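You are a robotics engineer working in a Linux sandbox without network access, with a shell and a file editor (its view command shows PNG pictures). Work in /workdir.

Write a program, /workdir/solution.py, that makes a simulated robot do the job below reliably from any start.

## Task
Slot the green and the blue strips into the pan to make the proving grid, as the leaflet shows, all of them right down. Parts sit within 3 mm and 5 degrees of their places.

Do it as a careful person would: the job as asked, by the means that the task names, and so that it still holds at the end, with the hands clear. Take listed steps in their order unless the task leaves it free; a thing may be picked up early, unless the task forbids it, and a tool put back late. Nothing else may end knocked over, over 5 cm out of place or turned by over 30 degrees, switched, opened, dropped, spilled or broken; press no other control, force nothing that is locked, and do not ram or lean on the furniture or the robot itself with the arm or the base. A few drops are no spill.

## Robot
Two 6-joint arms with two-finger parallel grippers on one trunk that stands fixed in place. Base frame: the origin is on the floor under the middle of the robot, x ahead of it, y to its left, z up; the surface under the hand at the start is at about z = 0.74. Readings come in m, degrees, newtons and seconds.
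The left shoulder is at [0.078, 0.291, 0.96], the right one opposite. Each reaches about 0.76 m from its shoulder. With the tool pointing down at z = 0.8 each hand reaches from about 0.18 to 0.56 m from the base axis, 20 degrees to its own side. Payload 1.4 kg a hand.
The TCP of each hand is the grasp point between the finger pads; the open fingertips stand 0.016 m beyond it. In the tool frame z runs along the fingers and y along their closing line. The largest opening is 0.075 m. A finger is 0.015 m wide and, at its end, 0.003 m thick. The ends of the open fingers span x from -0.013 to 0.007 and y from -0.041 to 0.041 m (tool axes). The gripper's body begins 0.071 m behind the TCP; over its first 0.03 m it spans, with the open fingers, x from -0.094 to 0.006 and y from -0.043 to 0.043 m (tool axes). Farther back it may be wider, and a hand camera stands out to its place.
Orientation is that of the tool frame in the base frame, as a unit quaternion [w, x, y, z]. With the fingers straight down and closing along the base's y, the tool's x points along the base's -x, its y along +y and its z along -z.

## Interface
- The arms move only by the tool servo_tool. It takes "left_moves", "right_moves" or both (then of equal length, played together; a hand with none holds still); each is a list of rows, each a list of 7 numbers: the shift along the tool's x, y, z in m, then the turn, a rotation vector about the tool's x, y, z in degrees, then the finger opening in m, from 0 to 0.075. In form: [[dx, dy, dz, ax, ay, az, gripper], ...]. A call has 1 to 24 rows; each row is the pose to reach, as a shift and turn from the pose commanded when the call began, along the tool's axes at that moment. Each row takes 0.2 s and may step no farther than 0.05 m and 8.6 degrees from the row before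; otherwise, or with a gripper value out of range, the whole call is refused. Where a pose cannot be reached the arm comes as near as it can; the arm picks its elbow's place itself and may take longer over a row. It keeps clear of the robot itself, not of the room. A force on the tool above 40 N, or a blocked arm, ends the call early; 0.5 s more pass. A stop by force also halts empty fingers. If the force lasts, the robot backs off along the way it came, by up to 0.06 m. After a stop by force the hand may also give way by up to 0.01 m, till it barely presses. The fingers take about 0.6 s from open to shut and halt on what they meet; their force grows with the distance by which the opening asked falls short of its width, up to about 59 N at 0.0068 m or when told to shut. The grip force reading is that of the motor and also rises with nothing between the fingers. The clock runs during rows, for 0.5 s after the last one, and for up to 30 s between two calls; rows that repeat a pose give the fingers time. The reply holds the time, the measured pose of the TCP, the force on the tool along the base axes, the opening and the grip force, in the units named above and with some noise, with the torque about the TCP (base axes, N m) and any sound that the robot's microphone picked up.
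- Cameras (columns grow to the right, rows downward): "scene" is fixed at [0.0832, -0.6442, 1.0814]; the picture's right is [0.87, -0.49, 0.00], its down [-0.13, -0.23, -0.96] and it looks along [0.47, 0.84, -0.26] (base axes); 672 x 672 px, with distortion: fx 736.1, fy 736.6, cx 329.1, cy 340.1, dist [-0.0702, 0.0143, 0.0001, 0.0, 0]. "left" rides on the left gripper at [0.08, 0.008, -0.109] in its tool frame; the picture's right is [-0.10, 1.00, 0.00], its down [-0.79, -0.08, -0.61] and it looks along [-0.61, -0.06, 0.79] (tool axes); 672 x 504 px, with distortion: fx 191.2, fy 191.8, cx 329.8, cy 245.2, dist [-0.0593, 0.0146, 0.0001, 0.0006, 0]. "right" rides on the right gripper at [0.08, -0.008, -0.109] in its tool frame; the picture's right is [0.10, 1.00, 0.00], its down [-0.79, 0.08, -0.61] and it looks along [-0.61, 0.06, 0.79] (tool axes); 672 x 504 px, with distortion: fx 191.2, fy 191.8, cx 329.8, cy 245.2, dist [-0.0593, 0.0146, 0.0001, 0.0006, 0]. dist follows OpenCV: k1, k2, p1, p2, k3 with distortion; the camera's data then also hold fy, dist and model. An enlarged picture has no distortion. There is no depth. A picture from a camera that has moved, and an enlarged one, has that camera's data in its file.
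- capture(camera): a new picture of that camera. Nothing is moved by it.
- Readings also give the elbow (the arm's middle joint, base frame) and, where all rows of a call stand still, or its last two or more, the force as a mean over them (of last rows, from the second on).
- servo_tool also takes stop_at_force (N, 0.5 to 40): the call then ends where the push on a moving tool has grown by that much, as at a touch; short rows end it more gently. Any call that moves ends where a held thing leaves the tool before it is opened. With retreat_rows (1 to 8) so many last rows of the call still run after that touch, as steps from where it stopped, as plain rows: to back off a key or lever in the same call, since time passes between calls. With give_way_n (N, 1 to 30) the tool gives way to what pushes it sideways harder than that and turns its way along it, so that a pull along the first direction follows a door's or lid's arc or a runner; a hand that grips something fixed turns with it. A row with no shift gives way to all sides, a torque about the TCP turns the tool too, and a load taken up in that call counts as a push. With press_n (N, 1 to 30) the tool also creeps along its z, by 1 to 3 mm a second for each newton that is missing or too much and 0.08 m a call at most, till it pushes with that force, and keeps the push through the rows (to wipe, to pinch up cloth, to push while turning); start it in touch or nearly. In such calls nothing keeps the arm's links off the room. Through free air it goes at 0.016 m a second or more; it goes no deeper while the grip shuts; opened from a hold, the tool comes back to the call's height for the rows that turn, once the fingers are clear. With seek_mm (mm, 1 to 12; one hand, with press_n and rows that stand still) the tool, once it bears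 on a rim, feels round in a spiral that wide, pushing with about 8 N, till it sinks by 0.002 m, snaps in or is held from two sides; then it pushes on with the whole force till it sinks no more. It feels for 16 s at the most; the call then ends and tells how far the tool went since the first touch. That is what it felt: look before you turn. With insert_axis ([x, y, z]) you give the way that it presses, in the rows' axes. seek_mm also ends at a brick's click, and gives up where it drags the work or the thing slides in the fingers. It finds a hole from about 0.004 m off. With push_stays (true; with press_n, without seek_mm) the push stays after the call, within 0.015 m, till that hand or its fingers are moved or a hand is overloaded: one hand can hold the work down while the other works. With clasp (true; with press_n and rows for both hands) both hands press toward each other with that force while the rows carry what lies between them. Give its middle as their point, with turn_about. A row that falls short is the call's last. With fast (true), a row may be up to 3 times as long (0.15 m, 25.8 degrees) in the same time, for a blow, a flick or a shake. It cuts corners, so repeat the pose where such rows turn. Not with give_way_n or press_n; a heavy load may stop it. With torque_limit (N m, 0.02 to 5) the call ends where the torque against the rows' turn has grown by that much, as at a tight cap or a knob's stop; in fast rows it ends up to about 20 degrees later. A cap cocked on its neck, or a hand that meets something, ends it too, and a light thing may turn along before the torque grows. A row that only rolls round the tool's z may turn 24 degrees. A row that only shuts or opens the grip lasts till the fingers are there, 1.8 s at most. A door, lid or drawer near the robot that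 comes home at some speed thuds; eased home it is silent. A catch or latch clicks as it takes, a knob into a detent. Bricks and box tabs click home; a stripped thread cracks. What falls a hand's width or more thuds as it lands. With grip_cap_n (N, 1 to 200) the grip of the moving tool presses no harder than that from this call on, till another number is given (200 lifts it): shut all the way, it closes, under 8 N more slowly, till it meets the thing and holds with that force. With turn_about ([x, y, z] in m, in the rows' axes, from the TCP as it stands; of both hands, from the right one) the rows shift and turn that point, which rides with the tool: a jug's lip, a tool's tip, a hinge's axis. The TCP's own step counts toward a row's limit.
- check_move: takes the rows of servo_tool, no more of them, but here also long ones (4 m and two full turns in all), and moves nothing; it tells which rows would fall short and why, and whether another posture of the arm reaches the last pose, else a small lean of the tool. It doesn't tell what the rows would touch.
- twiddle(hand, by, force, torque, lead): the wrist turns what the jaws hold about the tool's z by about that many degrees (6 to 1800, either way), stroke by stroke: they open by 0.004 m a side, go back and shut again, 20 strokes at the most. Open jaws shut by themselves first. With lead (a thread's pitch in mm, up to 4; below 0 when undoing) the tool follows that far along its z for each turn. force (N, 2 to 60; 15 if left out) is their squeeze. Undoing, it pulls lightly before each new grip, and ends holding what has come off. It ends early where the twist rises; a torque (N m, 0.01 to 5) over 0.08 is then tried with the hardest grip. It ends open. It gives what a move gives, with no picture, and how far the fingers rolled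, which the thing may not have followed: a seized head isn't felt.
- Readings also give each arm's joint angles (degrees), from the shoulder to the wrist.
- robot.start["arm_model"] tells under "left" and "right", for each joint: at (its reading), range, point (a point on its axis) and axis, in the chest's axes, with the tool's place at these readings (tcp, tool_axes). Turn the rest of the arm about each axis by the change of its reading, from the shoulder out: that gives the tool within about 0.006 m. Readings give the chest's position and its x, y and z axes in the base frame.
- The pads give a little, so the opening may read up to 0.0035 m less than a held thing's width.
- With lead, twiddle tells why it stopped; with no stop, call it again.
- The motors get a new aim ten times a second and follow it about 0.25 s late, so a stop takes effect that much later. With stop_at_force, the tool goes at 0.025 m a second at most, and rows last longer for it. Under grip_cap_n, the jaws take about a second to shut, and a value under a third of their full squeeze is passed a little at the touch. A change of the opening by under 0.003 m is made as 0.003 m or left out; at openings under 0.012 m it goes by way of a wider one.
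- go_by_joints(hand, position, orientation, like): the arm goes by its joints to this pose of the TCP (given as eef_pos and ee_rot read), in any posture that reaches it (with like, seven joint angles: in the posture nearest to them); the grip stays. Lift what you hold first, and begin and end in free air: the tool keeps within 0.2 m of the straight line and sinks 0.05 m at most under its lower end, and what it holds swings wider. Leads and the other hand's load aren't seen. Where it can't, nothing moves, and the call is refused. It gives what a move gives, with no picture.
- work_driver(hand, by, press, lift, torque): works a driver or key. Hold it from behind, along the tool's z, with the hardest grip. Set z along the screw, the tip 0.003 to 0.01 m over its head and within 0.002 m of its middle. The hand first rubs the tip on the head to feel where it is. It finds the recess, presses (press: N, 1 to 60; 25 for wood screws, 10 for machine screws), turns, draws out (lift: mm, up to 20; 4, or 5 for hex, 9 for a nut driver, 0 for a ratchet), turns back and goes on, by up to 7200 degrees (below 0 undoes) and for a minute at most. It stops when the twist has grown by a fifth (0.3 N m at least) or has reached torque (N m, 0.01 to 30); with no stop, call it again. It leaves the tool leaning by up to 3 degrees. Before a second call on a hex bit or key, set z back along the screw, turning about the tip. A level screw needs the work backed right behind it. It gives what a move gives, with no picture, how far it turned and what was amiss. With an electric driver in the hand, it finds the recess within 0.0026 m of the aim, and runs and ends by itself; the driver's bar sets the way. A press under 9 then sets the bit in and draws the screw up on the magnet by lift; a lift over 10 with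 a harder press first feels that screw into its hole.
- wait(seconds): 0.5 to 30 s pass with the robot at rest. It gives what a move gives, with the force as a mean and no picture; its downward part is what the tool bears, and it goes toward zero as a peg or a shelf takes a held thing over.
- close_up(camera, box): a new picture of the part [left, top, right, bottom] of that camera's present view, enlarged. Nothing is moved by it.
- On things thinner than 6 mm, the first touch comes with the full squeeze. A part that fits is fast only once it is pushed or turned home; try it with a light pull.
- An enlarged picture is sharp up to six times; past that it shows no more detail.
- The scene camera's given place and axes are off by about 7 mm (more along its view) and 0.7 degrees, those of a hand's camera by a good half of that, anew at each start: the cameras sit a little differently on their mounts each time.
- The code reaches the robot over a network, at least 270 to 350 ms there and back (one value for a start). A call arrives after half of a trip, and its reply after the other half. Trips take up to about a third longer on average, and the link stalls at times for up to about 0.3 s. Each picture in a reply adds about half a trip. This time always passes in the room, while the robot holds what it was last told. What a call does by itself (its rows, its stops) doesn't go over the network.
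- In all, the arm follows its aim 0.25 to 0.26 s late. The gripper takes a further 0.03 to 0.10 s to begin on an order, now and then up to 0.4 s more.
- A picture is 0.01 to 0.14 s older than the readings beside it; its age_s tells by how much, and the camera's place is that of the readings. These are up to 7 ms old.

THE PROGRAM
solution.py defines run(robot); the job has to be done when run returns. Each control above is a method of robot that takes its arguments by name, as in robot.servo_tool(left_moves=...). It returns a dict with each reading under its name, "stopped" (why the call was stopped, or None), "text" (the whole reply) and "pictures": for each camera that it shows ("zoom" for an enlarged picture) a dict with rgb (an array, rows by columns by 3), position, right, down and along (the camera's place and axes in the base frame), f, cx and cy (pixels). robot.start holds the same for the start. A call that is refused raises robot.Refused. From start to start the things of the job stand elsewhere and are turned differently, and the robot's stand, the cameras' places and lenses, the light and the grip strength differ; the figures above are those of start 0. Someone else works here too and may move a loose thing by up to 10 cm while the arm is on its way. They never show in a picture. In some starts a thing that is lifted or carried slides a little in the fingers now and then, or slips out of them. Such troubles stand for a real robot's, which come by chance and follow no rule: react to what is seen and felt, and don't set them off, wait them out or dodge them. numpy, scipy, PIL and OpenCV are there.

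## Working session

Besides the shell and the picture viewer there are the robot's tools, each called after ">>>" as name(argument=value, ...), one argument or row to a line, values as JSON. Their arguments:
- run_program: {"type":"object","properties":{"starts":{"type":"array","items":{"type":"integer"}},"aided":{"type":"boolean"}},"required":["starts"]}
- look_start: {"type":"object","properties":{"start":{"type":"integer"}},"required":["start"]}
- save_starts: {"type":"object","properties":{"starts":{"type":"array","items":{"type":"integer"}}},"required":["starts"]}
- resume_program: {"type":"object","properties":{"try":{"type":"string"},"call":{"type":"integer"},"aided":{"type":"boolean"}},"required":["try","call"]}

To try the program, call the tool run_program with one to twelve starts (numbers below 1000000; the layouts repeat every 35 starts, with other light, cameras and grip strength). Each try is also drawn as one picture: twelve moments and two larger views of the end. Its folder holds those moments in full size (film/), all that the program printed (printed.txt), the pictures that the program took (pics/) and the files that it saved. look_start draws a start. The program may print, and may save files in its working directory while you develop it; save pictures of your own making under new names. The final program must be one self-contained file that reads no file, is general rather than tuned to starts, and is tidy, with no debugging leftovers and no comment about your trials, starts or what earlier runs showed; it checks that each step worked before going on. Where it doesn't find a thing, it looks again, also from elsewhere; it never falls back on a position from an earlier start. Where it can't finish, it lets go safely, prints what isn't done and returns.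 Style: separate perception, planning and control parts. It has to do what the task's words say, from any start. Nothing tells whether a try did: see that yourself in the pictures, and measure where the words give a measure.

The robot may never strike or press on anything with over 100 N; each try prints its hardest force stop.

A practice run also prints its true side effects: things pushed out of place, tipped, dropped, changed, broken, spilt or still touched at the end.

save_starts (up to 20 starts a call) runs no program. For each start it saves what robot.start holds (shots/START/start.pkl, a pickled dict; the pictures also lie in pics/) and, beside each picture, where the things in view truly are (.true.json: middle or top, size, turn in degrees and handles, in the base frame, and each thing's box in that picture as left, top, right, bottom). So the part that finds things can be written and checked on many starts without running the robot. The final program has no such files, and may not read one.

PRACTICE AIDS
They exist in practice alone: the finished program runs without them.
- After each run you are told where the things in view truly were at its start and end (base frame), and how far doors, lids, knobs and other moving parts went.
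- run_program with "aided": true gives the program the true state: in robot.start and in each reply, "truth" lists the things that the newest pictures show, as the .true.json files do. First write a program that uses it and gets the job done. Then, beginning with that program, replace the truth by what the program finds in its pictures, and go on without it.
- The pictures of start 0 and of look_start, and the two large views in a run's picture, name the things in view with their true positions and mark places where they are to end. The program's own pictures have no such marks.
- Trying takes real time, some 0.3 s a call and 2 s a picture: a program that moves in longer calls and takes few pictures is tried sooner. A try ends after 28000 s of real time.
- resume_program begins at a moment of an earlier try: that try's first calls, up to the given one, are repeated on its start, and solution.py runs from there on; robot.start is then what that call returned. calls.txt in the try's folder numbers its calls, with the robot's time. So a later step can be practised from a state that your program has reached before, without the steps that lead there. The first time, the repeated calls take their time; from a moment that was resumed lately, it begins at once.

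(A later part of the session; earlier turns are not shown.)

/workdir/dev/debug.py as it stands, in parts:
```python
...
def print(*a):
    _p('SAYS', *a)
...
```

View /workdir/runs/038_start7003/film.png

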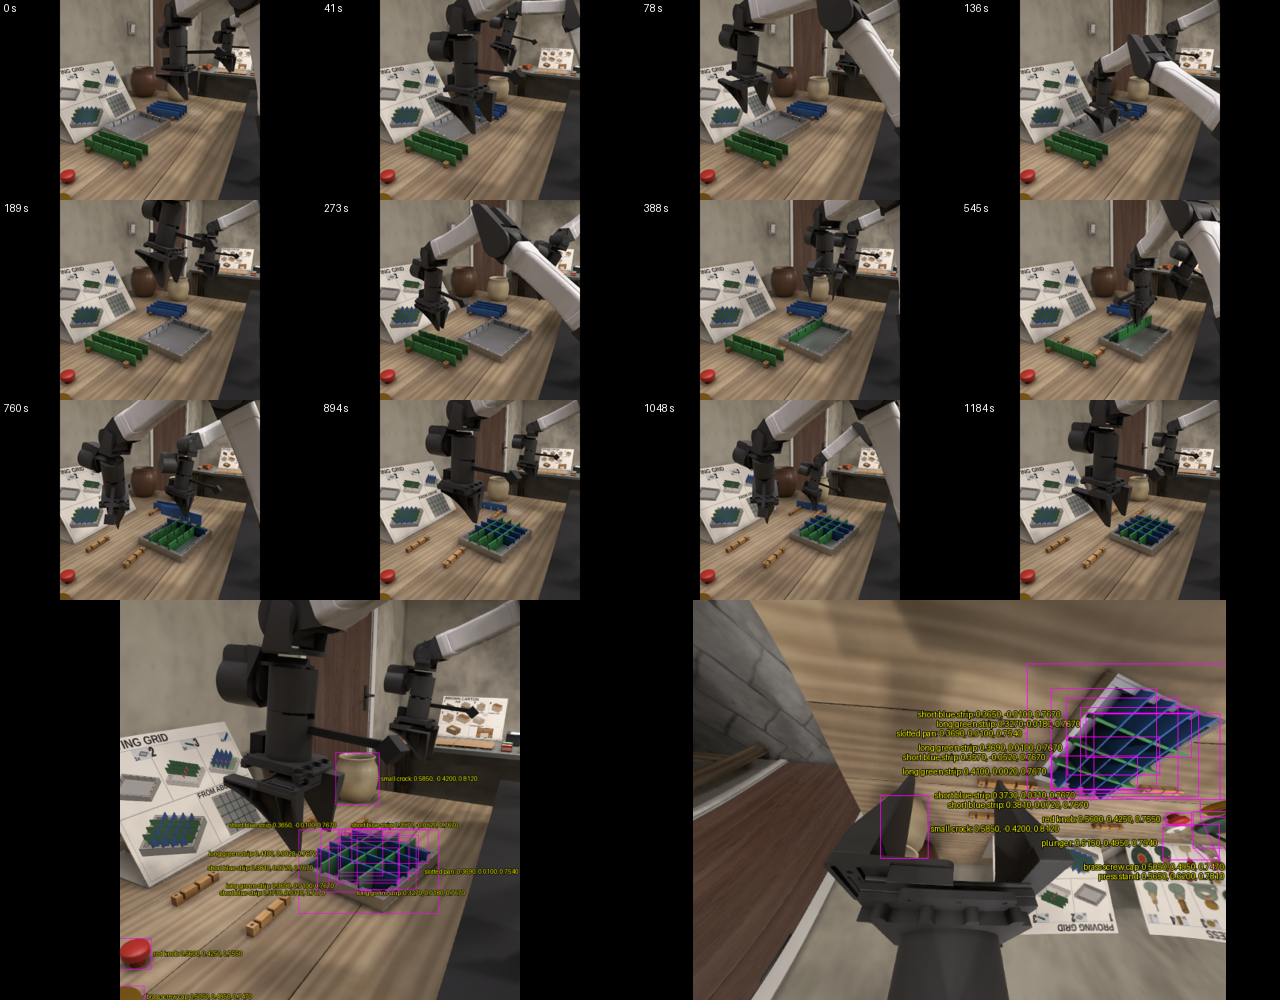

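```bash
cd /workdir && for r in runs/017_*; do if [ -s $r/printed.txt ] && grep -q '[a-z]' $r/printed.txt; then echo "== $r"; grep -E 'SAYS|CRASH|Error' $r/trace.txt | cut -c1-140 | (head -4; echo ...); grep -E 'SAYS|CRASH|Error' $r/trace.txt | tail -2 | cut -c1-140; echo "force stops: $(grep -c -i 'STOPPED.*force' $r/trace.txt)"; fi; done
```

```text
== runs/017_start11
[223] SAYS the right hand was stopped: stopped in row 1 (right hand): the force on the tool passed its limit at 40 N (the readings are from 
[234] SAYS a strip is no longer where it was
[237] CRASH Traceback (most recent call last):
    raise RuntimeError("lost strip")
...
    raise RuntimeError("lost strip")
RuntimeError: lost strip
force stops: 2
== runs/017_start23
[250] SAYS the right hand was stopped: stopped in row 3 (right hand): the held thing left the tool; the commanded pose is now the measured o
[252] CRASH Traceback (most recent call last):
    raise RuntimeError("lost strip")
RuntimeError: lost strip
...
    raise RuntimeError("lost strip")
RuntimeError: lost strip
force stops: 0
```

```bash
cd /workdir && md5sum solution.py runs/038_start7034/solution.py && python3 -c "import solution; print(callable(solution.run))"
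```

```text
9cf8e2246d7f4f9ef8c897a7eaf449cc  solution.py
9cf8e2246d7f4f9ef8c897a7eaf449cc  runs/038_start7034/solution.py
True
```

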